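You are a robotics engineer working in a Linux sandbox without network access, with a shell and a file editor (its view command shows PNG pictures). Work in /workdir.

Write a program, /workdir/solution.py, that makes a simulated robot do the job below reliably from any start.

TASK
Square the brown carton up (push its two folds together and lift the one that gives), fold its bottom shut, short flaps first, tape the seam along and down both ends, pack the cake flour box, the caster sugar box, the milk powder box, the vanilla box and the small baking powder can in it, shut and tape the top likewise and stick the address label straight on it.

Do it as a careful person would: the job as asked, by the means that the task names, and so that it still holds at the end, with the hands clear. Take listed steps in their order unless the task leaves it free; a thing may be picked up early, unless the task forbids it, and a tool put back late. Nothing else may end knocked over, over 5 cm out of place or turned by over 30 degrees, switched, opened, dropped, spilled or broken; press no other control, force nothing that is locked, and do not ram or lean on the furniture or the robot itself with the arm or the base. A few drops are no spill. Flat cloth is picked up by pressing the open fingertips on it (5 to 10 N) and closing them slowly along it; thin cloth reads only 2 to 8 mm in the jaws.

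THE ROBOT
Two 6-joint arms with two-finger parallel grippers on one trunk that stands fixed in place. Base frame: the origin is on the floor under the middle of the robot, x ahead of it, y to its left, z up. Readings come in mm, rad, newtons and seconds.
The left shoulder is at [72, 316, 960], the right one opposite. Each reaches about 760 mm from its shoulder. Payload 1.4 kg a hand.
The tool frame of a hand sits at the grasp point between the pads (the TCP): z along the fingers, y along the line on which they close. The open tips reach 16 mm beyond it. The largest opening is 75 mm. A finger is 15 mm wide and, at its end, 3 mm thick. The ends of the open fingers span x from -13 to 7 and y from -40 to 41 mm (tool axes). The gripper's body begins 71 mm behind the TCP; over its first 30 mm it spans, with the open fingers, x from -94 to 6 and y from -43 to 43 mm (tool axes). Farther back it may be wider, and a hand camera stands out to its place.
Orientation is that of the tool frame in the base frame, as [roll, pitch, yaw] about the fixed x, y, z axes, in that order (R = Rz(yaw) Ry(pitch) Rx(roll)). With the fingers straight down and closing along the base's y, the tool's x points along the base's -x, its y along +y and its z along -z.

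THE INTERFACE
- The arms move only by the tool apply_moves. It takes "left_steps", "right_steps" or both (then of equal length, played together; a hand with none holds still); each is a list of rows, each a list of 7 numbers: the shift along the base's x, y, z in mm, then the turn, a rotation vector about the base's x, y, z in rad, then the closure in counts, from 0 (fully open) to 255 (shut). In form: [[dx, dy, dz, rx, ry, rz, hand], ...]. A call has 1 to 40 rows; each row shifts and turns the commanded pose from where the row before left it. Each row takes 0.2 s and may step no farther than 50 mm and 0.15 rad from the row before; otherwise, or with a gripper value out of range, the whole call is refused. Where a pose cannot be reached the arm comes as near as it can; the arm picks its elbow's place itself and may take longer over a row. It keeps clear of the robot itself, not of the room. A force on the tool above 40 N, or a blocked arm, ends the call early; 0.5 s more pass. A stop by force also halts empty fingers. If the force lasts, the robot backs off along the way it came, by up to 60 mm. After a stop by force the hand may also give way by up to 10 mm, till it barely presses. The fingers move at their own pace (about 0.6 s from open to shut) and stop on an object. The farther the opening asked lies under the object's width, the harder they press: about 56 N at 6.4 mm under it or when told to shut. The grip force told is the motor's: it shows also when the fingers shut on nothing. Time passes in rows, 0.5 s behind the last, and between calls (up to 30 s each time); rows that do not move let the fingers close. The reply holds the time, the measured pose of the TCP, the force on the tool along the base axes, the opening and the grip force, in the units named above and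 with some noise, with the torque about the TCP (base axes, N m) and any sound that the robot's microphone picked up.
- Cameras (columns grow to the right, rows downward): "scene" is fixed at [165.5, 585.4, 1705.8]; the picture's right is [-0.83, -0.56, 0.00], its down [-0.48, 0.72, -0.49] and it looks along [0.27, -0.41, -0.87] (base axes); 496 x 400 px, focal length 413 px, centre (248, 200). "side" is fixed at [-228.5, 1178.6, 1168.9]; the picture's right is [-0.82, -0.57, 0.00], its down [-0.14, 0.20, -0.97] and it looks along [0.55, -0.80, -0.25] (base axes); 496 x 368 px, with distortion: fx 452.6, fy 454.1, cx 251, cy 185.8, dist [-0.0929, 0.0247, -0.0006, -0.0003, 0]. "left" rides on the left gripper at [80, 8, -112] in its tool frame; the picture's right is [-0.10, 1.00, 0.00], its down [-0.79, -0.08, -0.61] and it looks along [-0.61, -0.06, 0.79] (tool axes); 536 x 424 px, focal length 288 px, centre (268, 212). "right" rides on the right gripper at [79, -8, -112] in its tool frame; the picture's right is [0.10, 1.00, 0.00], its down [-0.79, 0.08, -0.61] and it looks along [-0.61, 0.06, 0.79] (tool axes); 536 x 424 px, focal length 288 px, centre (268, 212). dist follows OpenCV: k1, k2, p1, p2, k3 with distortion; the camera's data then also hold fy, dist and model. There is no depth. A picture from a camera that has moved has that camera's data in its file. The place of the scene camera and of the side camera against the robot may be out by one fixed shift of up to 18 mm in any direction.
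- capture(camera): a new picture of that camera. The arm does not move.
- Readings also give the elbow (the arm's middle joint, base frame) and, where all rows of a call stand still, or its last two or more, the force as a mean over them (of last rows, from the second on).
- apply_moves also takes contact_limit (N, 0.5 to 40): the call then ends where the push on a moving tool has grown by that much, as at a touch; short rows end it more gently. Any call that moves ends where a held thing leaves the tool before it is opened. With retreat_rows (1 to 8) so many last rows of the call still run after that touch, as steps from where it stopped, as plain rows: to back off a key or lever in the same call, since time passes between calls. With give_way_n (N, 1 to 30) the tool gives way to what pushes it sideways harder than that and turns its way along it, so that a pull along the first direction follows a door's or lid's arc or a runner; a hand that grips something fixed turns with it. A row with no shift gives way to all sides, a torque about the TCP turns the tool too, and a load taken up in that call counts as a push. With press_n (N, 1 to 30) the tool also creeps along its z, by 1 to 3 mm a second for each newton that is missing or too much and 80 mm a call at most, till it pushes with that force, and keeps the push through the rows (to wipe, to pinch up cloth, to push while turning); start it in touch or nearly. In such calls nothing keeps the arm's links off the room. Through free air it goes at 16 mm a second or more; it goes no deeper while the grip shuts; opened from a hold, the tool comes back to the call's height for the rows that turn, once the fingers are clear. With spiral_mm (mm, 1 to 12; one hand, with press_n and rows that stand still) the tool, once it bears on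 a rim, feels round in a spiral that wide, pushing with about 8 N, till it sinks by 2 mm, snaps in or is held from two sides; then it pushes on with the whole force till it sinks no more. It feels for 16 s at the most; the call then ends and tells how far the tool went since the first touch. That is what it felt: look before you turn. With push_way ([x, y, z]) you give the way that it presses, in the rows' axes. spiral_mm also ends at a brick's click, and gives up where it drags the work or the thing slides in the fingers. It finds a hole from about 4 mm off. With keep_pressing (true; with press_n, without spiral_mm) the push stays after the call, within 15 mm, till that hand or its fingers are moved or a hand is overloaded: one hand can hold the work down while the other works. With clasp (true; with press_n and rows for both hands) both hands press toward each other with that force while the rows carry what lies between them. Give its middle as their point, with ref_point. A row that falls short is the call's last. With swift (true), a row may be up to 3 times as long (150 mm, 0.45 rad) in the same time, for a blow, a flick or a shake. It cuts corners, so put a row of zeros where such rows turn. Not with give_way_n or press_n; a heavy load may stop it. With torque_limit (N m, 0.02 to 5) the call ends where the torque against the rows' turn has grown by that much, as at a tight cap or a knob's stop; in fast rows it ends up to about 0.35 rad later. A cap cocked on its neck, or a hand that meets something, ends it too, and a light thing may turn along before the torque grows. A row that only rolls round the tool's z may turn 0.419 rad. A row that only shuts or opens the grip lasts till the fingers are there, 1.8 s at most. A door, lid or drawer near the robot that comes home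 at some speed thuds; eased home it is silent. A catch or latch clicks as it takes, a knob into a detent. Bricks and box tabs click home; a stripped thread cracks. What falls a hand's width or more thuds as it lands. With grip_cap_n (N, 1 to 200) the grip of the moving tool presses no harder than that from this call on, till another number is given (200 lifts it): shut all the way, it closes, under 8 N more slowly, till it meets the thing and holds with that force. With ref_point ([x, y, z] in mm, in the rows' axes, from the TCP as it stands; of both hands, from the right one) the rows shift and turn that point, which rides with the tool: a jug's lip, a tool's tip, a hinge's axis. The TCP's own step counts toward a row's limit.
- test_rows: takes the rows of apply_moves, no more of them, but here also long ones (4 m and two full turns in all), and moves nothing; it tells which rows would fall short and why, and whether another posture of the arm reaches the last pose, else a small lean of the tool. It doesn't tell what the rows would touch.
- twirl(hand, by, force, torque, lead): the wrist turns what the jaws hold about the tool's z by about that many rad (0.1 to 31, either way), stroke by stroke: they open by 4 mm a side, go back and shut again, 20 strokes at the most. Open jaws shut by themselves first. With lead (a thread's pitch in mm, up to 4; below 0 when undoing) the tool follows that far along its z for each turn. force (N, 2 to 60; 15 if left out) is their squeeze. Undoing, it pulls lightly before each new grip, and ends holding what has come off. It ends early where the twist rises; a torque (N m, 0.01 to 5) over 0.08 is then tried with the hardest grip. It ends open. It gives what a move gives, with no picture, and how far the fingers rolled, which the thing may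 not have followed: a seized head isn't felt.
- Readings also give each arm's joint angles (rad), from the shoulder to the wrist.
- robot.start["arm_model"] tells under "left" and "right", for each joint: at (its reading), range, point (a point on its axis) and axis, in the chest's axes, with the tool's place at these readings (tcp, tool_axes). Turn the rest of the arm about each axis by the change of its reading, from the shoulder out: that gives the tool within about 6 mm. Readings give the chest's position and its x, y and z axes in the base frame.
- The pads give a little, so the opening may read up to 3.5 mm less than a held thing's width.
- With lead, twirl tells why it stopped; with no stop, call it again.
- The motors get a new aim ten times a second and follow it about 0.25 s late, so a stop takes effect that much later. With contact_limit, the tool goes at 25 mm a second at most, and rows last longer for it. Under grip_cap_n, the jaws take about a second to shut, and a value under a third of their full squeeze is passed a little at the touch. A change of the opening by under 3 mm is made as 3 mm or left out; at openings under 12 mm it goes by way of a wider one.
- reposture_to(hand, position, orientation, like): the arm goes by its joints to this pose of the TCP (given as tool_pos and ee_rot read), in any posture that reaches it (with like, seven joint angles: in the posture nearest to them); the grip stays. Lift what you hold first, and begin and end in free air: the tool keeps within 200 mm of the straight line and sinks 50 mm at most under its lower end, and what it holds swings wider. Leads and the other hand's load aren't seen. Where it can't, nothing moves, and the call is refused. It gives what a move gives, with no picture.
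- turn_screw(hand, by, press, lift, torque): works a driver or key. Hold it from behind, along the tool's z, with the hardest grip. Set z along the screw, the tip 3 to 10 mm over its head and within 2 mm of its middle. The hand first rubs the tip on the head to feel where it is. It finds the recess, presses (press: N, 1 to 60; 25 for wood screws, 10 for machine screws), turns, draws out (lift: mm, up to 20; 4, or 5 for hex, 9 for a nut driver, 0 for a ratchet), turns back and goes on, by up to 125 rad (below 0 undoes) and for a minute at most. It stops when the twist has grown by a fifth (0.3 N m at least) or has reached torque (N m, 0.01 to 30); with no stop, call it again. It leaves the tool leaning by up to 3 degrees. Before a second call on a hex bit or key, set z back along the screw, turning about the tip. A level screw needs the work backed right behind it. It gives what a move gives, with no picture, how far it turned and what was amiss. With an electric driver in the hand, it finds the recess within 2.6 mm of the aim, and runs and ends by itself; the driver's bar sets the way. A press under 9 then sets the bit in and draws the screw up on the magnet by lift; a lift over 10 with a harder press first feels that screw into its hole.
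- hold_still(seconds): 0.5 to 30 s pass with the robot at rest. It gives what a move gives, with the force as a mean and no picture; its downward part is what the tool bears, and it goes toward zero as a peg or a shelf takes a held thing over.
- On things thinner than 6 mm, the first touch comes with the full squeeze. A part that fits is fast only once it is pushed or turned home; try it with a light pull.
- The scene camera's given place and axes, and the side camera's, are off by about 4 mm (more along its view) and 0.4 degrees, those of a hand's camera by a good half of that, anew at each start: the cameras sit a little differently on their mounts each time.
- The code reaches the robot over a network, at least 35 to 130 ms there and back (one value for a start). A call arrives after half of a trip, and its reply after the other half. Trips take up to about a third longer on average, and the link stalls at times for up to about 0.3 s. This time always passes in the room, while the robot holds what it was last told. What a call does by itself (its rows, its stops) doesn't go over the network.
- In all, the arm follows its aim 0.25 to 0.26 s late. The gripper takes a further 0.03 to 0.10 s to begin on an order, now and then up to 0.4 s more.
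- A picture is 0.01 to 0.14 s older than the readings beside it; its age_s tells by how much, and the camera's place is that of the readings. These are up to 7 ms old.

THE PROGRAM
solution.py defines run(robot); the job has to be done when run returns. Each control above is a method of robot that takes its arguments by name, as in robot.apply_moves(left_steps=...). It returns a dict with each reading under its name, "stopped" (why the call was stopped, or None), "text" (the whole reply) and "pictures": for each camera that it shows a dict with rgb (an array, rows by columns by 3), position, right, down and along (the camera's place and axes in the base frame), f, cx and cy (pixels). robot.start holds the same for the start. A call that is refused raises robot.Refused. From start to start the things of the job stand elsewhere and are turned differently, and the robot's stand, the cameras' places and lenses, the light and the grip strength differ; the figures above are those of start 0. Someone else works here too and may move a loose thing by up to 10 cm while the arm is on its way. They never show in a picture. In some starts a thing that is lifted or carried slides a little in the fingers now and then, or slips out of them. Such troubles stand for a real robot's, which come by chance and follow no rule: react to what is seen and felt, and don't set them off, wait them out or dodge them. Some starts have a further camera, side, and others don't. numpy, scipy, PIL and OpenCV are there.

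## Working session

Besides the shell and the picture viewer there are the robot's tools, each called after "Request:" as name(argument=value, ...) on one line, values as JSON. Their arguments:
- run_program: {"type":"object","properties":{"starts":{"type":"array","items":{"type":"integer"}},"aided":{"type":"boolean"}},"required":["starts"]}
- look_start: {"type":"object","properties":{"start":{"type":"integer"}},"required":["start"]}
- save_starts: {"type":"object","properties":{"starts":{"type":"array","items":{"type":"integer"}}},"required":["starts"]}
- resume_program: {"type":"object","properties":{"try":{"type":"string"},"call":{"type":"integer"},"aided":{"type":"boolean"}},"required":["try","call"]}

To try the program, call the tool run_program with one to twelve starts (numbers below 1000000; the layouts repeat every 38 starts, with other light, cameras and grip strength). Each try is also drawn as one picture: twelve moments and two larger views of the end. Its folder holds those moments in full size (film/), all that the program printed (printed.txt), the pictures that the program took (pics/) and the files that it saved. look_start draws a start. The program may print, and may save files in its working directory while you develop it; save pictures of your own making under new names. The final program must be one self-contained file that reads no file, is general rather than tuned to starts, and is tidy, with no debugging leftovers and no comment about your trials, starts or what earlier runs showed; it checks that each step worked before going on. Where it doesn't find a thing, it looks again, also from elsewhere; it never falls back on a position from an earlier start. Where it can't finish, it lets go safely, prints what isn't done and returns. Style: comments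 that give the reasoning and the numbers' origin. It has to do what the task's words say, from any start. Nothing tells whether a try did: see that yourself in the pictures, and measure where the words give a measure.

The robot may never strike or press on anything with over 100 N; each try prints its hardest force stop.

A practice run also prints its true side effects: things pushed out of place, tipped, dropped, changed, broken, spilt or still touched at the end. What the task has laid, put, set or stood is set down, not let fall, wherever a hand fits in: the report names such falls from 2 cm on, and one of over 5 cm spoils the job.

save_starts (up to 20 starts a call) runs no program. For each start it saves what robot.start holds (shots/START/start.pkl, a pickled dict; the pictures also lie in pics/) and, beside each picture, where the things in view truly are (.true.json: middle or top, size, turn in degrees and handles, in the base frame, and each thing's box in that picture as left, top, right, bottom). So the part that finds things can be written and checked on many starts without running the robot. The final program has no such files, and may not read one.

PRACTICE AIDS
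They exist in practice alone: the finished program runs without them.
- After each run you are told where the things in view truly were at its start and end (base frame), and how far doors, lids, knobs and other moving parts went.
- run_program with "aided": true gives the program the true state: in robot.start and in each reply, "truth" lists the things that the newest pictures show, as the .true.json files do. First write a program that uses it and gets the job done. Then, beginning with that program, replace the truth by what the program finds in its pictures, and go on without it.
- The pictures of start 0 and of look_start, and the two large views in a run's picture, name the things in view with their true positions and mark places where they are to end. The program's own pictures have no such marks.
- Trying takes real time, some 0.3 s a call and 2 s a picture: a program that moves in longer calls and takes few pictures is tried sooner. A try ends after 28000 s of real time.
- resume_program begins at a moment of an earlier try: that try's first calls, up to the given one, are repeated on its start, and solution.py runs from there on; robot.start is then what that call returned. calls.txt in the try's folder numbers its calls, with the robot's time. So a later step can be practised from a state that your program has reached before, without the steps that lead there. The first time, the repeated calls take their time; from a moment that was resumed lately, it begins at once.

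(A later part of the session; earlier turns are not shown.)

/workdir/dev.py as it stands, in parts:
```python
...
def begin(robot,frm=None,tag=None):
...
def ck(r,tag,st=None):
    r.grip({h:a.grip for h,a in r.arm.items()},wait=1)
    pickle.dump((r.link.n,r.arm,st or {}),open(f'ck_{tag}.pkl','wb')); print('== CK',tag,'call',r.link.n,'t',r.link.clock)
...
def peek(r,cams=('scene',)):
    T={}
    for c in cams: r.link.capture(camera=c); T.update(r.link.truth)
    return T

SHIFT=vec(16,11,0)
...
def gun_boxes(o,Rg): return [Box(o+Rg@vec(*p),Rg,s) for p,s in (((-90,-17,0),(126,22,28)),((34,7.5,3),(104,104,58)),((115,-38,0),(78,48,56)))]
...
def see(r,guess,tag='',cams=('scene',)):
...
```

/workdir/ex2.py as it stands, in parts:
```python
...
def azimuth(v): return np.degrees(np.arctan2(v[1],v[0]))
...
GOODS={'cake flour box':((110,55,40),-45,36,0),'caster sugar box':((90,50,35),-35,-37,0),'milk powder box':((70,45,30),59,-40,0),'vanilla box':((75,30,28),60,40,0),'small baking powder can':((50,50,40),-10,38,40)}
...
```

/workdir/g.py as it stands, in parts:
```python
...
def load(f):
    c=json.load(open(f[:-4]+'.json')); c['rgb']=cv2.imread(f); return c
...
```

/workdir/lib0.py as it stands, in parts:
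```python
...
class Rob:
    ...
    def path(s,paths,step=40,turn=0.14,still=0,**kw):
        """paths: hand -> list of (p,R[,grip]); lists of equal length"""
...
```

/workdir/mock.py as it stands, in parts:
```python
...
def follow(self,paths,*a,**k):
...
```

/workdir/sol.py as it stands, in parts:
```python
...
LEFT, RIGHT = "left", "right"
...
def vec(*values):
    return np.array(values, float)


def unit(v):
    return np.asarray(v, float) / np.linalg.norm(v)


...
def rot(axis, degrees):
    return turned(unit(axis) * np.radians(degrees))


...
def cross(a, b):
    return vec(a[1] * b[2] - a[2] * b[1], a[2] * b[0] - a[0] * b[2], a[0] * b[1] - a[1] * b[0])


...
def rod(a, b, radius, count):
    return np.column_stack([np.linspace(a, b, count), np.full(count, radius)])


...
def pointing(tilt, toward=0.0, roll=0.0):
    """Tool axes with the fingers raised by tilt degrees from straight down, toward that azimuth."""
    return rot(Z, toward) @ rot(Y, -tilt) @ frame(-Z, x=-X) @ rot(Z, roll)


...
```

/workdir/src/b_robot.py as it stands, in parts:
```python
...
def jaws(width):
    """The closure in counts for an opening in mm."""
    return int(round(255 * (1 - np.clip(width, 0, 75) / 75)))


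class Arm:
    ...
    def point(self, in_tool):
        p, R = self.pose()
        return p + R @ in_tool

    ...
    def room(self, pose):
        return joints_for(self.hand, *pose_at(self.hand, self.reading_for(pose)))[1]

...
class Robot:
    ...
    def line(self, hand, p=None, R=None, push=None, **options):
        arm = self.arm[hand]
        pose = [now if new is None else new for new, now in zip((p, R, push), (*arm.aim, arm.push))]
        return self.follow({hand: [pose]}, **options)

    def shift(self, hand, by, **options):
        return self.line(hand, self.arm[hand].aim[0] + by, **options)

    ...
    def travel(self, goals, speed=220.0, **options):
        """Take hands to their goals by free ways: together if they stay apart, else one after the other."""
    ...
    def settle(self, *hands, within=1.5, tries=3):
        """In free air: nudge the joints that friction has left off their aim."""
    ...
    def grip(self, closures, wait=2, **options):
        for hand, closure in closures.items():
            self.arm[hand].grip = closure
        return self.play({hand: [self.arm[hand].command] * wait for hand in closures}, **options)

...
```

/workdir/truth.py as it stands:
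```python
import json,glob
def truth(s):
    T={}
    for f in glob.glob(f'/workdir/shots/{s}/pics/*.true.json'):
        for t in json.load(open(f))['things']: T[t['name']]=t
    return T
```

Request:
resume_program(try="064_start36", call=656, aided=true)

```text
start 36: the program ran to its end; ended at 1167 s after 27 calls; force stops 0; side effects: kit board was pushed out of place; kit label is still touched; picture: runs/065_start36/film.png
truly, at the start (base frame, mm): brown carton middle [423.0, 95.0, 742.0], turned -88.0 degrees; cake flour box middle [457.0, 333.0, 764.0], turned -170.0 degrees; brown carton inside top [379.0, 94.0, 818.0], turned -88.0 degrees; caster sugar box middle [442.0, 417.0, 761.0], turned -170.0 degrees; milk powder box middle [472.0, 500.0, 759.0], turned -170.0 degrees; vanilla box middle [455.0, 566.0, 758.0], turned -170.0 degrees; small baking powder can middle [365.0, 514.0, 764.0], turned -170.0 degrees; address label middle [393.0, -417.0, 823.0], turned -88.0 degrees; brown carton back bottom flap middle [338.0, -57.0, 751.0], turned to 0.0 degrees (shut 90.0, open 0.0); brown carton front bottom flap middle [334.0, 92.0, 742.0], turned to 0.0 degrees (shut 90.0, open 0.0); brown carton left bottom flap middle [337.0, 128.0, 748.0], turned to 0.0 degrees (shut 90.0, open 0.0); brown carton back wall middle [427.0, -55.0, 751.0], turned to 178.0 degrees (shut 90.0, open 0.0); brown carton left wall middle [422.0, 130.0, 748.0], turned to 2.0 degrees (shut 90.0, open 0.0); brown carton back top flap middle [516.0, -53.0, 751.0], turned to 0.0 degrees (shut 90.0, open 0.0); brown carton front top flap middle [512.0, 97.0, 742.0], turned to 0.0 degrees (shut 90.0, open 0.0); brown carton left top flap middle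 [507.0, 132.0, 748.0], turned to 0.0 degrees (shut 90.0, open 0.0)
truly, at the end (base frame, mm): brown carton middle [381.0, 89.0, 792.0], turned 31.0 degrees; address label middle [360.0, -434.0, 919.0], turned -78.0 degrees; label feeder middle [328.0, -453.0, 785.0], turned -77.0 degrees; brown carton front top flap middle [401.0, 56.0, 843.0], turned to 90.3 degrees (shut 90.0, open 0.0); brown carton left top flap middle [358.0, -15.0, 839.0], turned to 90.0 degrees (shut 90.0, open 0.0); brown carton back top flap middle [442.0, -9.0, 843.0], turned to 90.3 degrees (shut 90.0, open 0.0); tape board middle [383.0, -372.0, 744.0], turned -94.0 degrees; brown carton left wall middle [326.0, -35.0, 792.0], turned to 89.4 degrees (shut 90.0, open 0.0); brown carton right top flap middle [484.0, 61.0, 839.0], turned to 90.0 degrees (shut 90.0, open 0.0); red tape gun middle [388.0, -269.0, 777.0], turned -52.0 degrees; brown carton back wall middle [462.0, -42.0, 792.0], turned to 90.6 degrees (shut 90.0, open 0.0); brown carton right wall middle [517.0, 81.0, 792.0], turned to 89.4 degrees (shut 90.0, open 0.0); carton leaflet middle [717.0, 60.0, 873.0], turned -82.0 degrees
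truly, parts that move: brown carton back bottom flap turns from 90 (shut) to 0 (open) degrees: 0 at the start, 0 to 0 on the way, 0 at the end; brown carton front bottom flap turns from 90 (shut) to 0 (open) degrees: 0 at the start, 0 to 0 on the way, 0 at the end; brown carton left bottom flap turns from 90 (shut) to 0 (open) degrees: 0 at the start, 0 to 0 on the way, 0 at the end; brown carton back wall turns from 90 (shut) to 0 (open) degrees: 178 at the start, 90.6 to 178 on the way, 90.6 at the end; brown carton left wall turns from 90 (shut) to 0 (open) degrees: 2 at the start, 2 to 89.4 on the way, 89.4 at the end; brown carton back top flap turns from 90 (shut) to 0 (open) degrees: 0 at the start, -7.7 to 90.3 on the way, 90.3 at the end; brown carton front top flap turns from 90 (shut) to 0 (open) degrees: 0 at the start, -12 to 90.3 on the way, 90.3 at the end; brown carton left top flap turns from 90 (shut) to 0 (open) degrees: 0 at the start, 0 to 90.9 on the way, 90 at the end
```

```bash
cd /workdir; cat $(ls -d runs/*|tail -1)/log.txt | cut -c1-200; python3 - <<'EOF'
import cv2,glob,numpy as np
d=sorted(glob.glob('runs/*'))[-1]; rows=[]
for cam,box,s in (('scene',(0,60,200,220),1.5),('left',(60,0,476,300),.72),('right',(60,0,476,300),.72)):
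    f=[x for x in sorted(glob.glob(d+f'/pics/*{cam}.png')) if '/000_' not in x][-6:]
    rows.append(np.hstack([cv2.resize(cv2.imread(x)[box[1]:box[3],box[0]:box[2]],(300,225),interpolation=2) for x in f]))
cv2.imwrite('v/a.png',np.vstack(rows))
EOF
```

```text
before #662 [393.0, -417.0, 823.0] [76.0, 114.0, 0.0] -88.0 0 [822.0, 824.0] in hand [-24.3  38.7  80.6] w 35.9
in #666 [393.0, -417.0, 826.0] [76.0, 114.0, 0.0] -88.0 0 [823.0, 829.0] in hand [-23.7  16.1  44.1] w 35.9
shut #670 [386.0, -414.0, 848.0] [76.0, 114.0, 0.0] -88.0 38 [824.0, 872.0] in hand [-17.3  37.9  28.6] w 7.6
up12 #674 [380.0, -414.0, 851.0] [76.0, 114.0, 0.0] -86.0 40 [825.0, 877.0] in hand [-15.7  38.5  30.3] w 7.0
up52 #678 [365.0, -425.0, 865.0] [76.0, 114.0, 0.0] -85.0 18 [853.0, 878.0] in hand [-20.4  28.1  42.7] w 5.1
up112 #682 [358.0, -435.0, 917.0] [76.0, 114.0, 0.0] -78.0 46 [874.0, 961.0] in hand [-17.5  -7.6  50. ] w 0.3
== CK label call 683 t 1166.5
```

View /workdir/v/a.png

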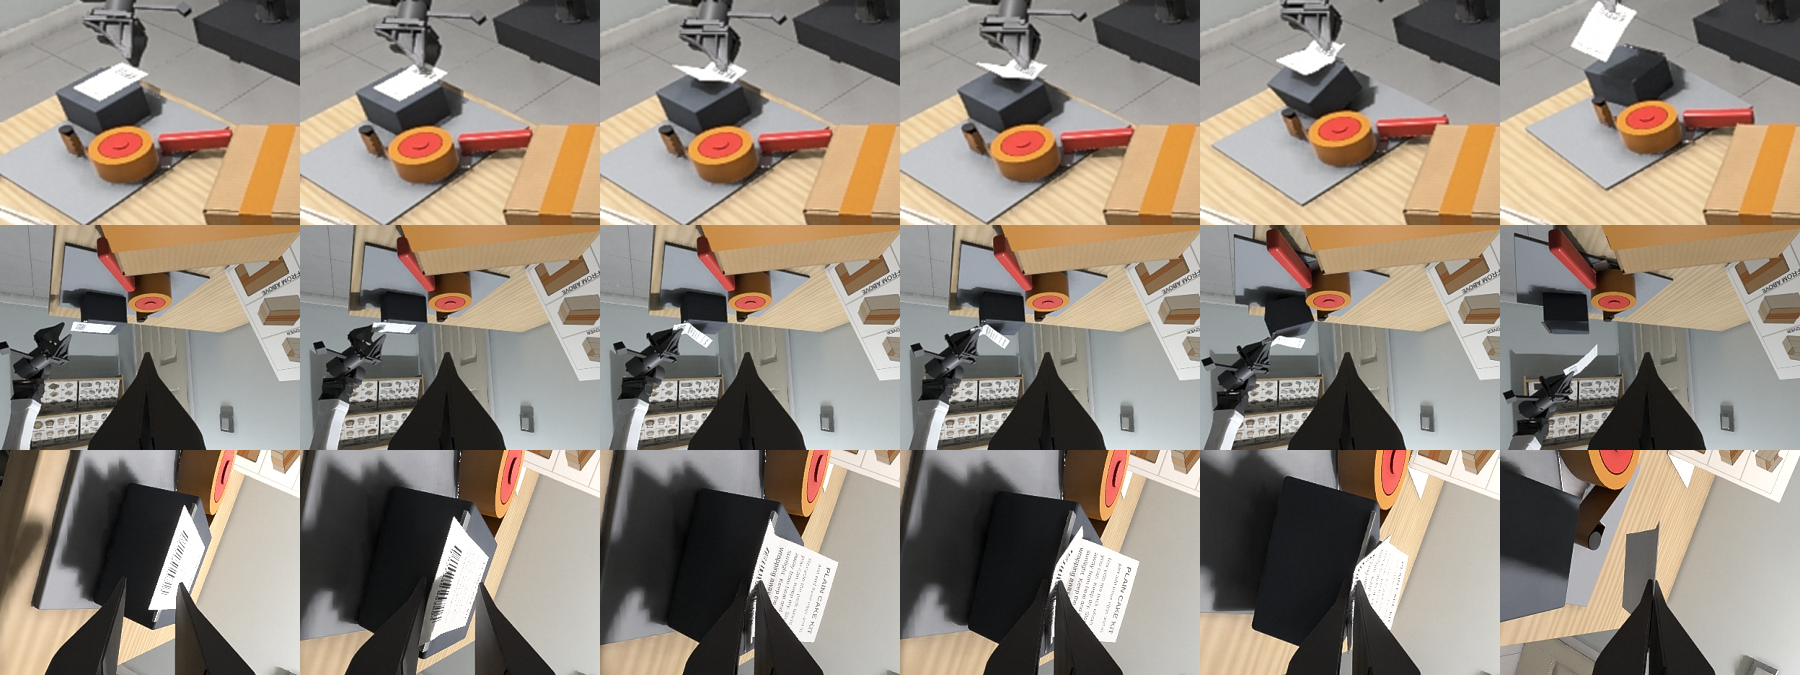

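```bash
cd /workdir && python3 - <<'EOF'
import cv2,glob,numpy as np
d=sorted(glob.glob('runs/*'))[-1]; rows=[]
for cam,box in (('scene',(20,70,140,160)),('left',(70,90,230,210)),('right',(200,60,440,240))):
    f=[x for x in sorted(glob.glob(d+f'/pics/*{cam}.png')) if '/000_' not in x][-5:]; f=[f[i] for i in (0,1,3,4)]
    rows.append(np.hstack([cv2.resize(cv2.imread(x)[box[1]:box[3],box[0]:box[2]][::(-1 if cam=='left' else 1)],(440,330),interpolation=2) for x in f]))
cv2.imwrite('v/a.png',np.vstack(rows))
EOF
python3 - <<'EOF'
import pickle,glob,numpy as np
np.set_printoptions(precision=1,suppress=True)
f=open(sorted(glob.glob('/workdir/runs/*'))[-1]+'/lag.pkl','rb')
try:
    while 1:
        h,q,c,F,t=pickle.load(f)
        if h=='right': print(F,np.degrees(c-q))
except EOFError: pass
EOF
python3 - <<'EOF'
import json,glob
s={}
for f in glob.glob('/workdir/shots/*/pics/*.true.json'):
    for t in json.load(open(f))['things']:
        if 'feeder' in t['name'] or 'board' in t['name']: s[t['name']]=t
print(s)
EOF
```

```text
[ 0.3 -0.4  2. ] [ 0.5 -1.   2.1 -5.2  1.8  1.3]
[-0.4 -3.9 -2.1] [ 0.6 -2.8  2.1 -5.2 -0.   3.3]
[-0.8 -3.2 -3. ] [ 0.7 -2.9  2.2 -5.1 -0.4  4.1]
[ 0.1 -3.9 -3.1] [ 0.7 -2.5  1.8 -4.9  0.5  3.4]
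[-0.7 -3.6 -0.6] [ 0.8 -2.6  1.6 -4.9 -0.8  1.8]
[  6.6   3.9 -11.2] [-0.6 -4.3  0.3 -2.5 -1.5  1.1]
[  4.9   0.9 -14.8] [-0.2 -5.1 -0.8 -1.2 -1.9  1.5]
[ 1.4  0.9 -4.7] [ 0.  -1.7  1.  -3.7 -0.2  2.4]
[ 0.6  0.7 -0.5] [ 0.  -1.7  1.  -3.8 -0.1  2.4]
{'label feeder': {'name': 'label feeder', 'centre': [396.0, -409.0, 785.0], 'size': [120.0, 118.0, 75.0], 'yaw': -90.0, 'tilt': 0, 'foot_top_z': [748.0, 823.0]}, 'tape board': {'name': 'tape board', 'centre': [455.0, -337.0, 744.0], 'size': [280.0, 340.0, 8.0], 'yaw': -90.0, 'tilt': 0, 'foot_top_z': [740.0, 748.0]}}
```

View /workdir/v/a.png

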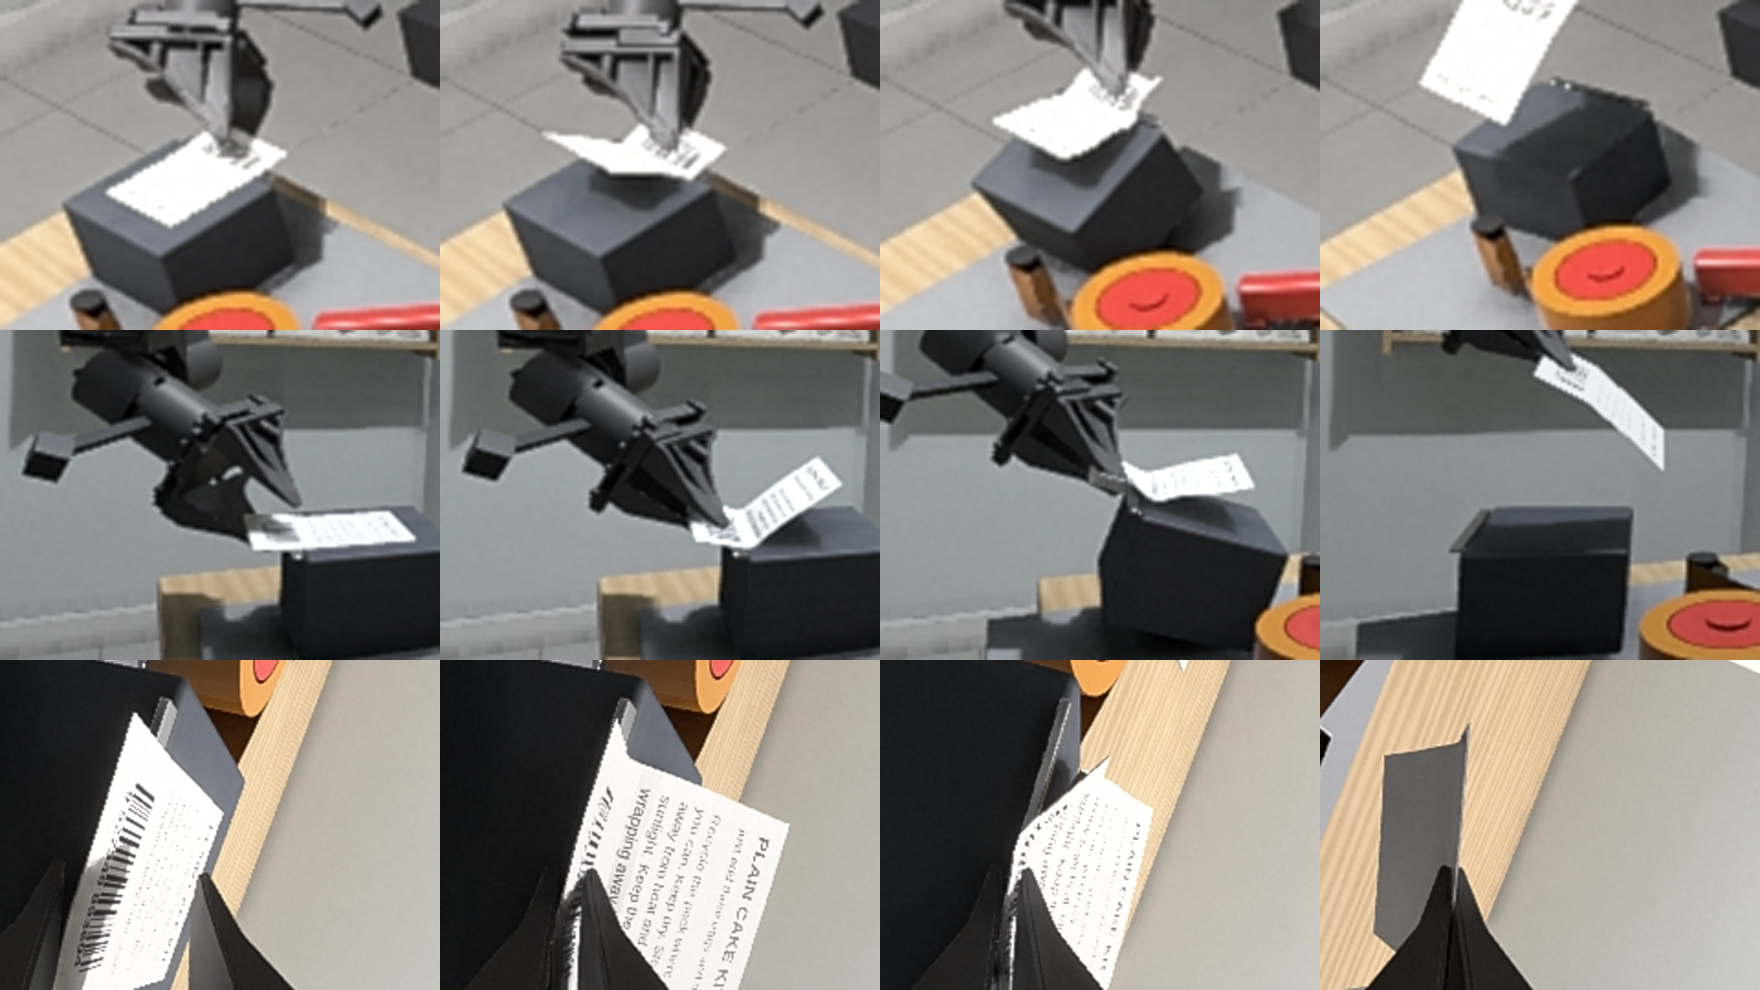

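```bash
cd /workdir
cat >> ex2.py <<'EOF'
def lay_label(r,c,skew=23,depth=19):
    a=r.arm[RIGHT]; al=unit(c.R[:,0]*[1,1,0]); al*=np.sign(al[0]); left=cross(Z,al); top=c.p+54*Z; mid=top-36*left; C=np.column_stack([al,left,Z])
    k=np.radians(skew); long=vec(-np.sin(k),0,np.cos(k)); Lh=np.column_stack([long,cross(Y,long),Y])
    def H(s,z,pitch): R=C@rot(Y,pitch)@Lh.T; return mid+s*al+z*Z-R@vec(-3,0,16),R
    s0=-57+depth; cams=('scene','left')
    def tell(tag):
        t=peek(r,cams).get('address label',{}); print(tag,f'#{r.link.n}',C.T@(vec(*t['centre'])-SHIFT-mid) if t else None,'yaw',t.get('yaw',0)+90-azimuth(al),t.get('tilt'),t.get('foot_top_z'),'tip',C.T@(a.point(vec(-3,0,16))-mid),a.force)
    r.travel({LEFT:(vec(380,200,990),pointing(45,-70)),RIGHT:H(s0+18,85,25)}); r.settle(RIGHT,tries=2); tell('over')
    r.line(RIGHT,*H(s0+16,52,25),speed=40,wait=1); tell('z52')
    r.follow({RIGHT:[H(s0+7,35,25),H(s0+2,20,25)]},speed=30,wait=1); tell('z20')
    r.follow({RIGHT:[H(s0,6,25)]},speed=30,wait=1); tell('z6'); ck(r,'laid',dict(c=c))
    r.grip({RIGHT:jaws(10)},wait=4); tell('open')
    r.line(RIGHT,*H(s0-12,9,25),speed=30,wait=1); tell('back12')
    r.line(RIGHT,*H(s0-40,10,25),speed=30,wait=1); tell('back40')
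    r.line(RIGHT,*H(s0-60,50,25),speed=60,wait=1); tell('away'); ck(r,'loose',dict(c=c))
EOF
cat > solution.py <<'EOF'
import sys; sys.path.insert(0,'/workdir')
from ex2 import *
def run(robot):
    r,st=begin(robot,'065','label'); c=st['c']; G=st['G']; r.room.things['gun']=gun_boxes(*G)
    for n in GOODS: r.room.things.pop(n)
    r.arm[RIGHT].held=rod((0,0,20),(-35,-20,90),35,3); c=see(r,c); r.shift(RIGHT,30*Z)
    lay_label(r,c)
EOF
python3 -O mock.py 1 | head -30| cut -c1-200
```

```text
MOCK OK calls 11 robot s 20 cpu 0.4

   near travel 348 {'r|carton': -2}
over #685 [-251.4 -325.4  -23.3] yaw -29.369685967187802 0 [822.0, 824.0] tip [-20.1   0.1  84.9] [ 0.6  0.7 -0.5]
   near line 327 {'r|carton': -35}
z52 #687 [-251.4 -325.4  -23.3] yaw -29.369685967187802 0 [822.0, 824.0] tip [-22.1   0.1  51.9] [ 0.6  0.7 -0.5]
   near lay_label 225 {'r|carton': -32}
z20 #689 [-251.4 -325.4  -23.3] yaw -29.369685967187802 0 [822.0, 824.0] tip [-36.1   0.1  19.9] [ 0.6  0.7 -0.5]
   near lay_label 226 {'r|carton': -30}
z6 #691 [-251.4 -325.4  -23.3] yaw -29.369685967187802 0 [822.0, 824.0] tip [-38.1   0.1   5.9] [ 0.6  0.7 -0.5]
== CK laid call 691 t 0.0
open #693 [-251.4 -325.4  -23.3] yaw -29.369685967187802 0 [822.0, 824.0] tip [-38.1   0.1   5.9] [ 0.6  0.7 -0.5]
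   near line 327 {'r|carton': -27}
back12 #695 [-251.4 -325.4  -23.3] yaw -29.369685967187802 0 [822.0, 824.0] tip [-50.1   0.1   8.9] [ 0.6  0.7 -0.5]
   near line 327 {'r|carton': -26}
back40 #697 [-251.4 -325.4  -23.3] yaw -29.369685967187802 0 [822.0, 824.0] tip [-78.1   0.1   9.9] [ 0.6  0.7 -0.5]
   near line 327 {'r|carton': -36}
away #699 [-251.4 -325.4  -23.3] yaw -29.369685967187802 0 [822.0, 824.0] tip [-98.1   0.1  49.9] [ 0.6  0.7 -0.5]
== CK loose call 699 t 0.0
```

Request:
resume_program(try="065_start36", call=683, aided=true)

```text
start 36: the program ran to its end; ended at 1189 s after 30 calls; force stops 0; side effects: kit board was pushed out of place; picture: runs/066_start36/film.png
truly, at the start (base frame, mm): brown carton middle [423.0, 95.0, 742.0], turned -88.0 degrees; cake flour box middle [457.0, 333.0, 764.0], turned -170.0 degrees; brown carton inside top [379.0, 94.0, 818.0], turned -88.0 degrees; caster sugar box middle [442.0, 417.0, 761.0], turned -170.0 degrees; milk powder box middle [472.0, 500.0, 759.0], turned -170.0 degrees; vanilla box middle [455.0, 566.0, 758.0], turned -170.0 degrees; small baking powder can middle [365.0, 514.0, 764.0], turned -170.0 degrees; address label middle [393.0, -417.0, 823.0], turned -88.0 degrees; brown carton back bottom flap middle [338.0, -57.0, 751.0], turned to 0.0 degrees (shut 90.0, open 0.0); brown carton front bottom flap middle [334.0, 92.0, 742.0], turned to 0.0 degrees (shut 90.0, open 0.0); brown carton left bottom flap middle [337.0, 128.0, 748.0], turned to 0.0 degrees (shut 90.0, open 0.0); brown carton back wall middle [427.0, -55.0, 751.0], turned to 178.0 degrees (shut 90.0, open 0.0); brown carton left wall middle [422.0, 130.0, 748.0], turned to 2.0 degrees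 (shut 90.0, open 0.0); brown carton back top flap middle [516.0, -53.0, 751.0], turned to 0.0 degrees (shut 90.0, open 0.0); brown carton front top flap middle [512.0, 97.0, 742.0], turned to 0.0 degrees (shut 90.0, open 0.0); brown carton left top flap middle [507.0, 132.0, 748.0], turned to 0.0 degrees (shut 90.0, open 0.0)
truly, at the end (base frame, mm): brown carton middle [381.0, 88.0, 792.0], turned 31.0 degrees; address label middle [433.0, -8.0, 846.0], turned -58.0 degrees; brown carton left top flap middle [358.0, -15.0, 839.0], turned to 89.9 degrees (shut 90.0, open 0.0); brown carton left wall middle [326.0, -35.0, 792.0], turned to 89.4 degrees (shut 90.0, open 0.0); brown carton back top flap middle [442.0, -10.0, 843.0], turned to 90.3 degrees (shut 90.0, open 0.0); brown carton front top flap middle [400.0, 56.0, 843.0], turned to 90.3 degrees (shut 90.0, open 0.0); brown carton back wall middle [462.0, -42.0, 792.0], turned to 90.6 degrees (shut 90.0, open 0.0); brown carton left bottom flap middle [358.0, -15.0, 745.0], turned to 89.7 degrees (shut 90.0, open 0.0); brown carton right top flap middle [484.0, 61.0, 839.0], turned to 90.0 degrees (shut 90.0, open 0.0); brown carton right wall middle [517.0, 81.0, 792.0], turned to 89.4 degrees (shut 90.0, open 0.0); red tape gun middle [388.0, -269.0, 777.0], turned -52.0 degrees; tape board middle [383.0, -372.0, 744.0], turned -94.0 degrees; white goods tray middle [437.0, 441.0, 746.0], turned -170.0 degrees; carton leaflet middle [717.0, 60.0, 873.0], turned -82.0 degrees; label feeder middle [328.0, -453.0, 785.0], turned -77.0 degrees
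truly, parts that move: brown carton back bottom flap turns from 90 (shut) to 0 (open) degrees: 0 at the start, 0 to 0 on the way, 0 at the end; brown carton front bottom flap turns from 90 (shut) to 0 (open) degrees: 0 at the start, 0 to 0 on the way, 0 at the end; brown carton left bottom flap turns from 90 (shut) to 0 (open) degrees: 0 at the start, 0 to 89.7 on the way, 89.7 at the end; brown carton back wall turns from 90 (shut) to 0 (open) degrees: 178 at the start, 90.6 to 178 on the way, 90.6 at the end; brown carton left wall turns from 90 (shut) to 0 (open) degrees: 2 at the start, 2 to 89.4 on the way, 89.4 at the end; brown carton back top flap turns from 90 (shut) to 0 (open) degrees: 0 at the start, 0 to 90.3 on the way, 90.3 at the end; brown carton front top flap turns from 90 (shut) to 0 (open) degrees: 0 at the start, 0 to 90.3 on the way, 90.3 at the end; brown carton left top flap turns from 90 (shut) to 0 (open) degrees: 0 at the start, 0 to 90 on the way, 89.9 at the end
```

```bash
cd /workdir && cat $(ls -d runs/*|tail -1)/log.txt | cut -c1-200; python3 - <<'EOF'
import cv2,glob,numpy as np
d=sorted(glob.glob('runs/*'))[-1]; rows=[]
for cam,box in (('left',(110,0,430,240)),):
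    f=[x for x in sorted(glob.glob(d+f'/pics/*{cam}.png')) if '/000_' not in x][-8:]
    ims=[cv2.resize(cv2.imread(x)[box[1]:box[3],box[0]:box[2]][::-1,::-1],(400,300),interpolation=2) for x in f]
cv2.imwrite('v/a.png',np.vstack([np.hstack(ims[:4]),np.hstack(ims[4:])]))
EOF
```

```text
 #684 p [405.5  12.6 792.2] az 31 el 0 pitch -90 skew 90.6 tf=90 tl=90 tb=90 tr=90 bf=90 bl=90 bb=90 br=90 res 0.5/4
over #690 [ 2.1  0.1 62.8] yaw -0.361347727831248 39 [876.0, 943.0] tip [-18.9  -1.9  86.5] [-4.  -0.8 -0.3]
z52 #693 [ 1.2  0.6 29.8] yaw 0.638652272168752 37 [844.0, 908.0] tip [-20.6  -0.9  50.2] [0.3 0.1 3.3]
z20 #696 [-4.4  2.9 13.8] yaw 0.638652272168752 16 [844.0, 875.0] tip [-33.8   1.2  17.2] [0.6 1.3 3.3]
z6 #699 [-4.4  2.9  6.8] yaw 0.638652272168752 3 [844.0, 862.0] tip [-35.3   1.2   3.4] [0.5 0.8 2. ]
== CK laid call 700 t 1182.0
open #703 [-5.8  2.6  4.8] yaw 0.638652272168752 1 [844.0, 858.0] tip [-34.9   1.2   4.9] [0.7 1.1 2. ]
back12 #706 [-5.8  2.6  2.8] yaw 0.638652272168752 3 [844.0, 854.0] tip [-45.6   0.5   6.6] [ 2.3  2.7 -2.8]
back40 #709 [-6.6  3.1 -0.2] yaw 0.638652272168752 2 [844.0, 847.0] tip [-74.9   0.9   6.7] [ 2.1  0.8 -2.7]
away #712 [-6.6  3.1 -0.2] yaw 0.638652272168752 2 [844.0, 847.0] tip [-95.9   1.7  46.3] [ 2.8  2.6 -3.1]
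== CK loose call 713 t 1189.3
```

View /workdir/v/a.png

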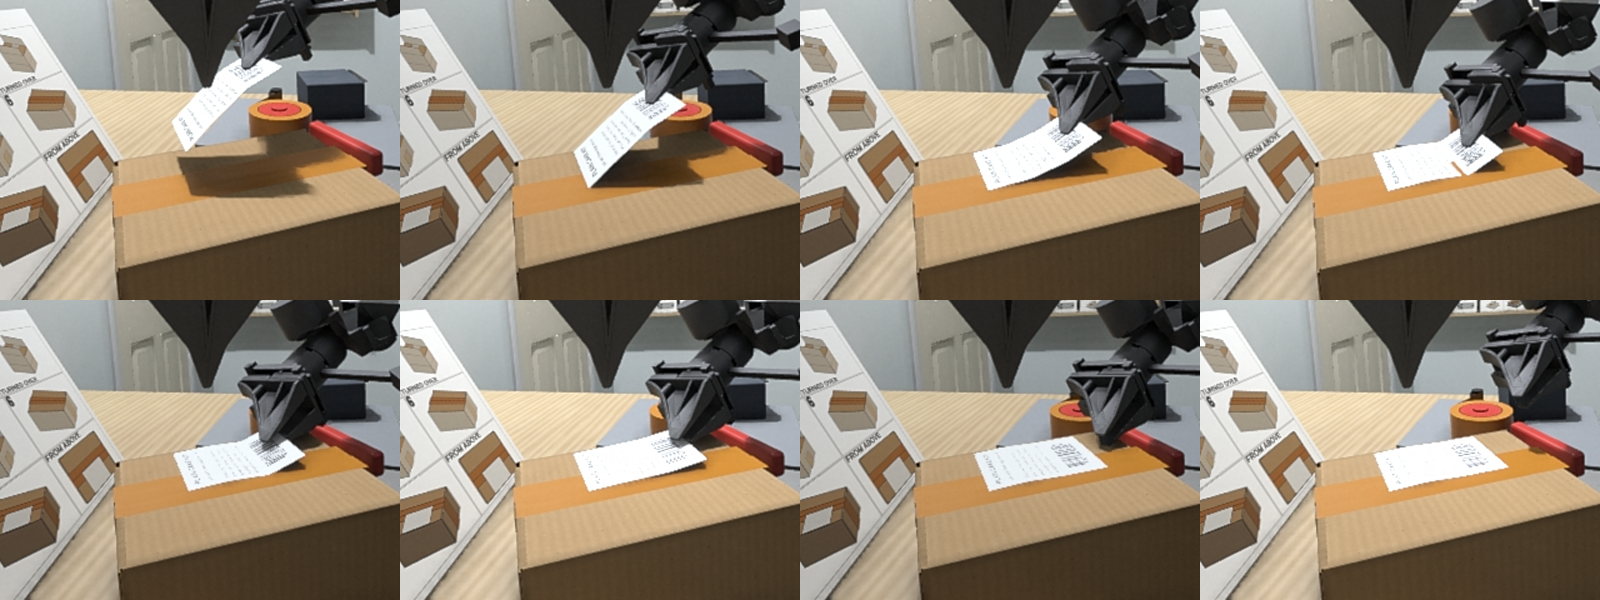

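```bash
cd /workdir
python3 - <<'EOF'
import cv2,numpy as np,json,glob,truth
ims=[]
for n in (0,1,2,5,7,10,12,14,19,20,22,27,30,33,35,37):
    im=cv2.resize(cv2.imread(f'shots/{n}/pics/'+[f for f in __import__('os').listdir(f'shots/{n}/pics') if f.endswith('scene.png')][0]),(440,340)); cv2.putText(im,str(n),(4,18),0,.6,(0,255,255),2); ims.append(im)
cv2.imwrite('v/a.png',np.vstack([np.hstack(ims[i:i+4]) for i in range(0,16,4)]))
names={}
for n in range(38):
    for k,t in truth.truth(n).items():
        if not k.startswith('brown carton '): names.setdefault(k,[]).append((n,t))
for k,v in names.items(): print(k,len(v),{tuple(t.get('size',())) for n,t in v},v[0])
EOF
```

```text
brown carton 37 {(220.0, 101.0, 4.0)} (0, {'name': 'brown carton', 'centre': [504.0, 95.0, 742.0], 'size': [220.0, 101.0, 4.0], 'yaw': -100.0, 'tilt': 0, 'foot_top_z': [740.0, 743.0], 'box': [9, 237, 111, 262]})
cake flour box 38 {(110.0, 55.0, 40.0)} (0, {'name': 'cake flour box', 'centre': [463.0, 543.0, 764.0], 'size': [110.0, 55.0, 40.0], 'yaw': 18.0, 'tilt': 0, 'foot_top_z': [744.0, 784.0], 'box': [252, 198, 305, 262]})
caster sugar box 38 {(90.0, 50.0, 35.0)} (0, {'name': 'caster sugar box', 'centre': [489.0, 463.0, 761.0], 'size': [90.0, 50.0, 35.0], 'yaw': 18.0, 'tilt': 0, 'foot_top_z': [744.0, 779.0], 'box': [211, 217, 258, 268]})
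milk powder box 38 {(70.0, 45.0, 30.0)} (0, {'name': 'milk powder box', 'centre': [470.0, 376.0, 759.0], 'size': [70.0, 45.0, 30.0], 'yaw': 18.0, 'tilt': 0, 'foot_top_z': [744.0, 774.0], 'box': [200, 233, 208, 255]})
vanilla box 38 {(75.0, 30.0, 28.0)} (0, {'name': 'vanilla box', 'centre': [496.0, 313.0, 758.0], 'size': [75.0, 30.0, 28.0], 'yaw': 18.0, 'tilt': 0, 'foot_top_z': [744.0, 772.0]})
small baking powder can 38 {(50.0, 50.0, 40.0)} (0, {'name': 'small baking powder can', 'centre': [579.0, 376.0, 764.0], 'size': [50.0, 50.0, 40.0], 'yaw': 18.0, 'tilt': 0, 'foot_top_z': [744.0, 784.0], 'box': [199, 262, 213, 292]})
address label 38 {(76.0, 114.0, 0.0)} (0, {'name': 'address label', 'centre': [480.0, -429.0, 823.0], 'size': [76.0, 114.0, 0.0], 'yaw': -81.0, 'tilt': 0, 'foot_top_z': [822.0, 824.0]})
label feeder 16 {(120.0, 118.0, 75.0)} (0, {'name': 'label feeder', 'centre': [506.0, -425.0, 785.0], 'size': [120.0, 118.0, 75.0], 'yaw': -81.0, 'tilt': 0, 'foot_top_z': [748.0, 823.0]})
tape board 16 {(280.0, 340.0, 8.0)} (0, {'name': 'tape board', 'centre': [553.0, -344.0, 744.0], 'size': [280.0, 340.0, 8.0], 'yaw': -81.0, 'tilt': 0, 'foot_top_z': [740.0, 748.0]})
red tape gun 19 {(307.0, 125.0, 58.0)} (0, {'name': 'red tape gun', 'centre': [544.0, -269.0, 777.0], 'size': [307.0, 125.0, 58.0], 'yaw': 9.0, 'tilt': 0, 'foot_top_z': [748.0, 806.0], 'handles': [[455.0, -301.0, 777.0]]})
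white goods tray 27 {(220.0, 320.0, 12.0)} (0, {'name': 'white goods tray', 'centre': [497.0, 439.0, 746.0], 'size': [220.0, 320.0, 12.0], 'yaw': 18.0, 'tilt': 0, 'foot_top_z': [740.0, 752.0], 'box': [118, 169, 320, 285]})
```

View /workdir/v/a.png

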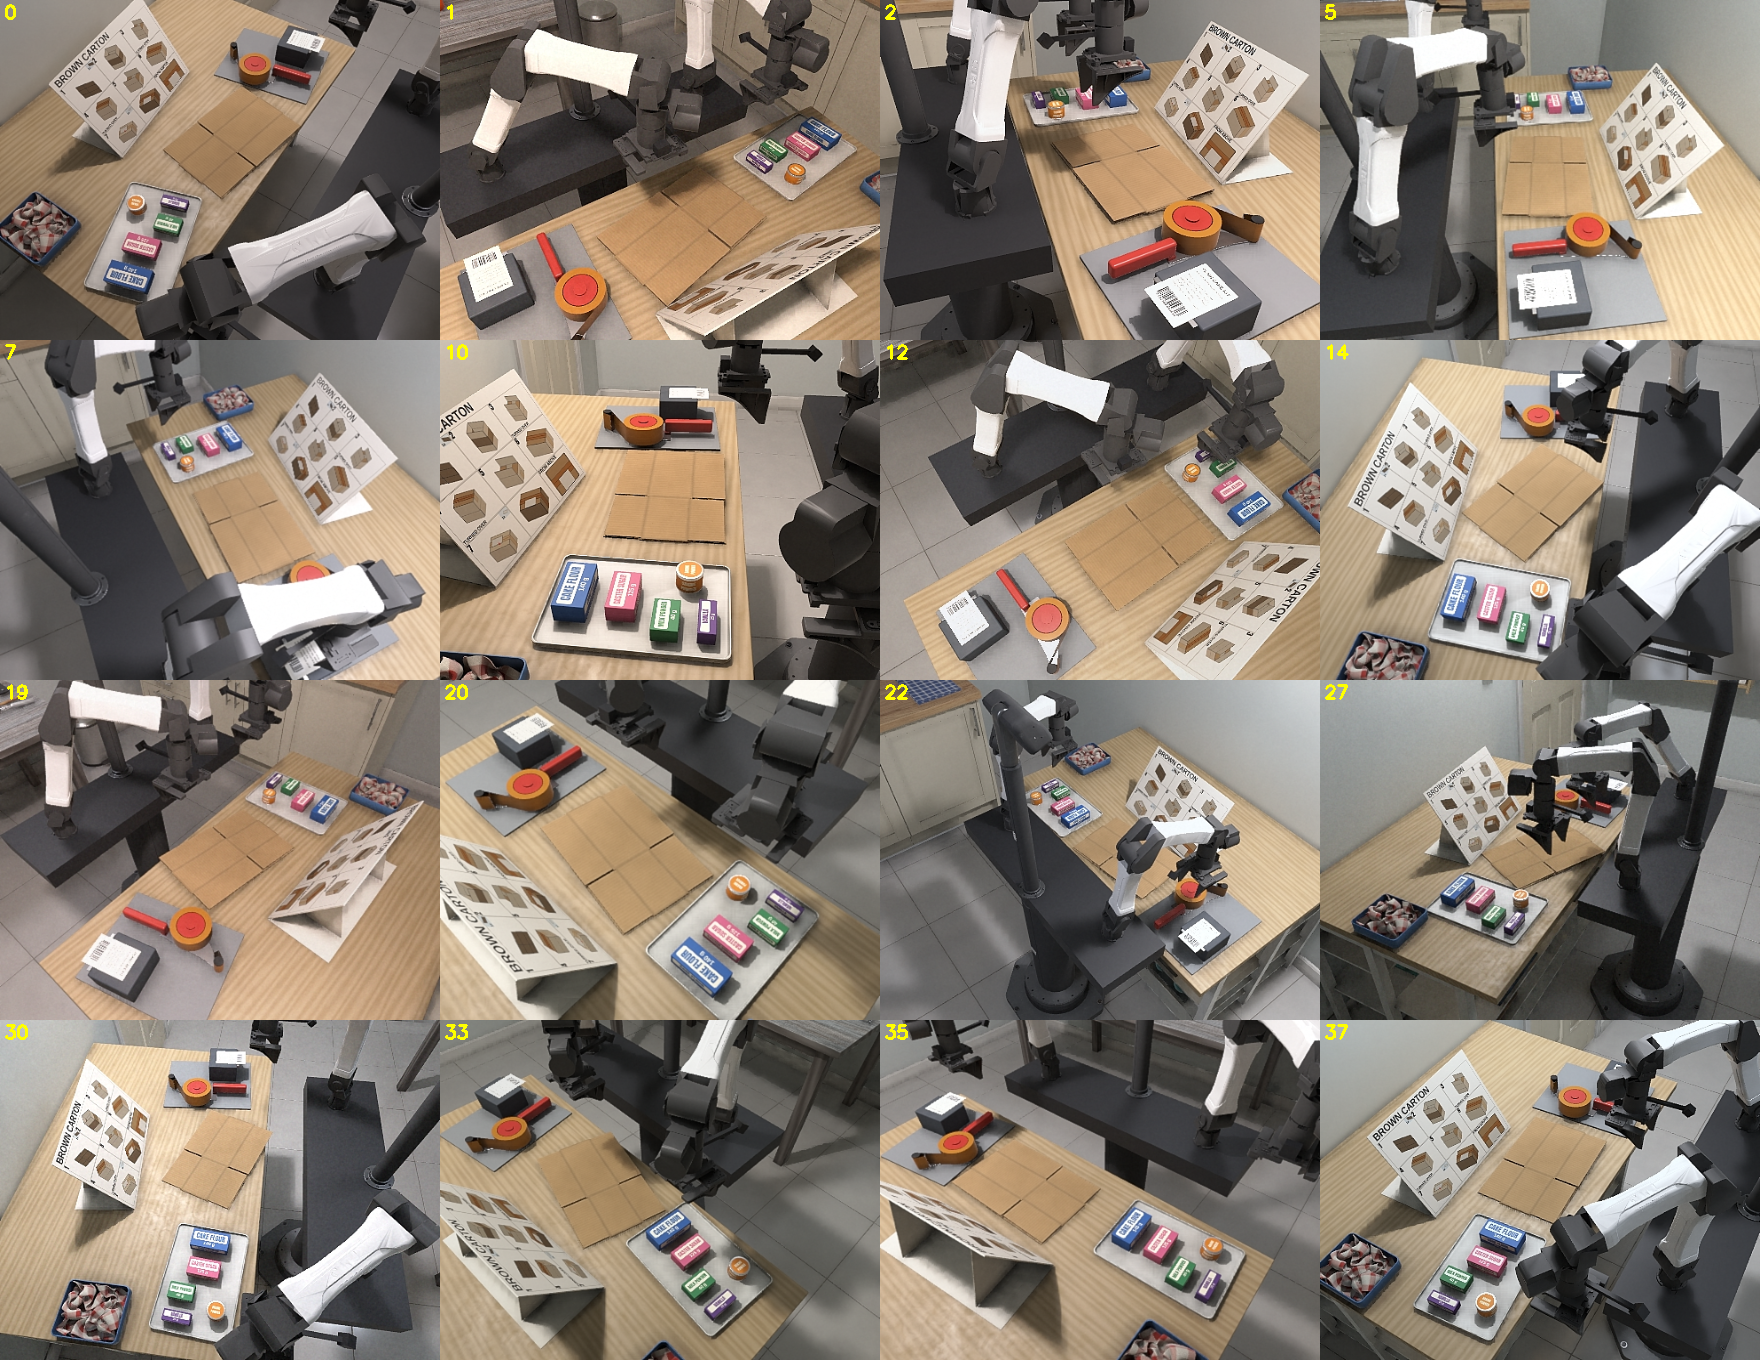

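```bash
cd /workdir && ls runs | head -12 | tr '\n' ' '; ls runs/009_start36 | head -40 | tr '\n' ' '; python3 - <<'EOF'
import cv2,glob,numpy as np,pickle,sol
vs=[pickle.load(open(f,'rb')) for f in sorted(glob.glob('runs/009_start36/view_*.pkl'))][:16]
ims=[cv2.resize(v.rgb[:300,:,::-1][::-1,::-1],None,fx=.75,fy=.75) for v in vs]
cv2.imwrite('v/a.png',np.vstack([np.hstack(ims[i:i+4]) for i in range(0,16,4)]))
import truth
for n in range(38):
    T=truth.truth(n); f=T['cake flour box']; s=T['vanilla box']; c=T.get('brown carton',{}); l=T['address label']
    st=pickle.load(open(f'shots/{n}/start.pkl','rb')); sc=st['pictures']['scene']; rc=st['pictures']['right']
    print(n,c.get('centre',[0,0])[:2],c.get('yaw'),'flour',f['centre'][:2],f['yaw'],'van',s['centre'][:2],'can',T['small baking powder can']['centre'][:2],'lab',l['centre'][:2],l['yaw']+90,'| f',round(sc['f']),sc['rgb'].shape[:2],'dist' in sc,round(rc['f']),rc['rgb'].shape[:2],'dist' in rc,np.round(st['left_tool_pos']),np.round(st['right_tool_pos']))
EOF
```

```text
003_start36 004_start36 005_start36 006_start36 007_start36 008_start3 008_start36 009_start36 010_start36 011_start36 012_start36 013_start36 calls.txt ck_cal.pkl film film.png g.pkl log.txt pics printed.txt solution.py Traceback (most recent call last):
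  File "<stdin>", line 4, in <module>
    return _nx.concatenate(arrs, 1, dtype=dtype, casting=casting)
           ~~~~~~~~~~~~~~~^^^^^^^^^^^^^^^^^^^^^^^^^^^^^^^^^^^^^^^
ValueError: need at least one array to concatenate
```

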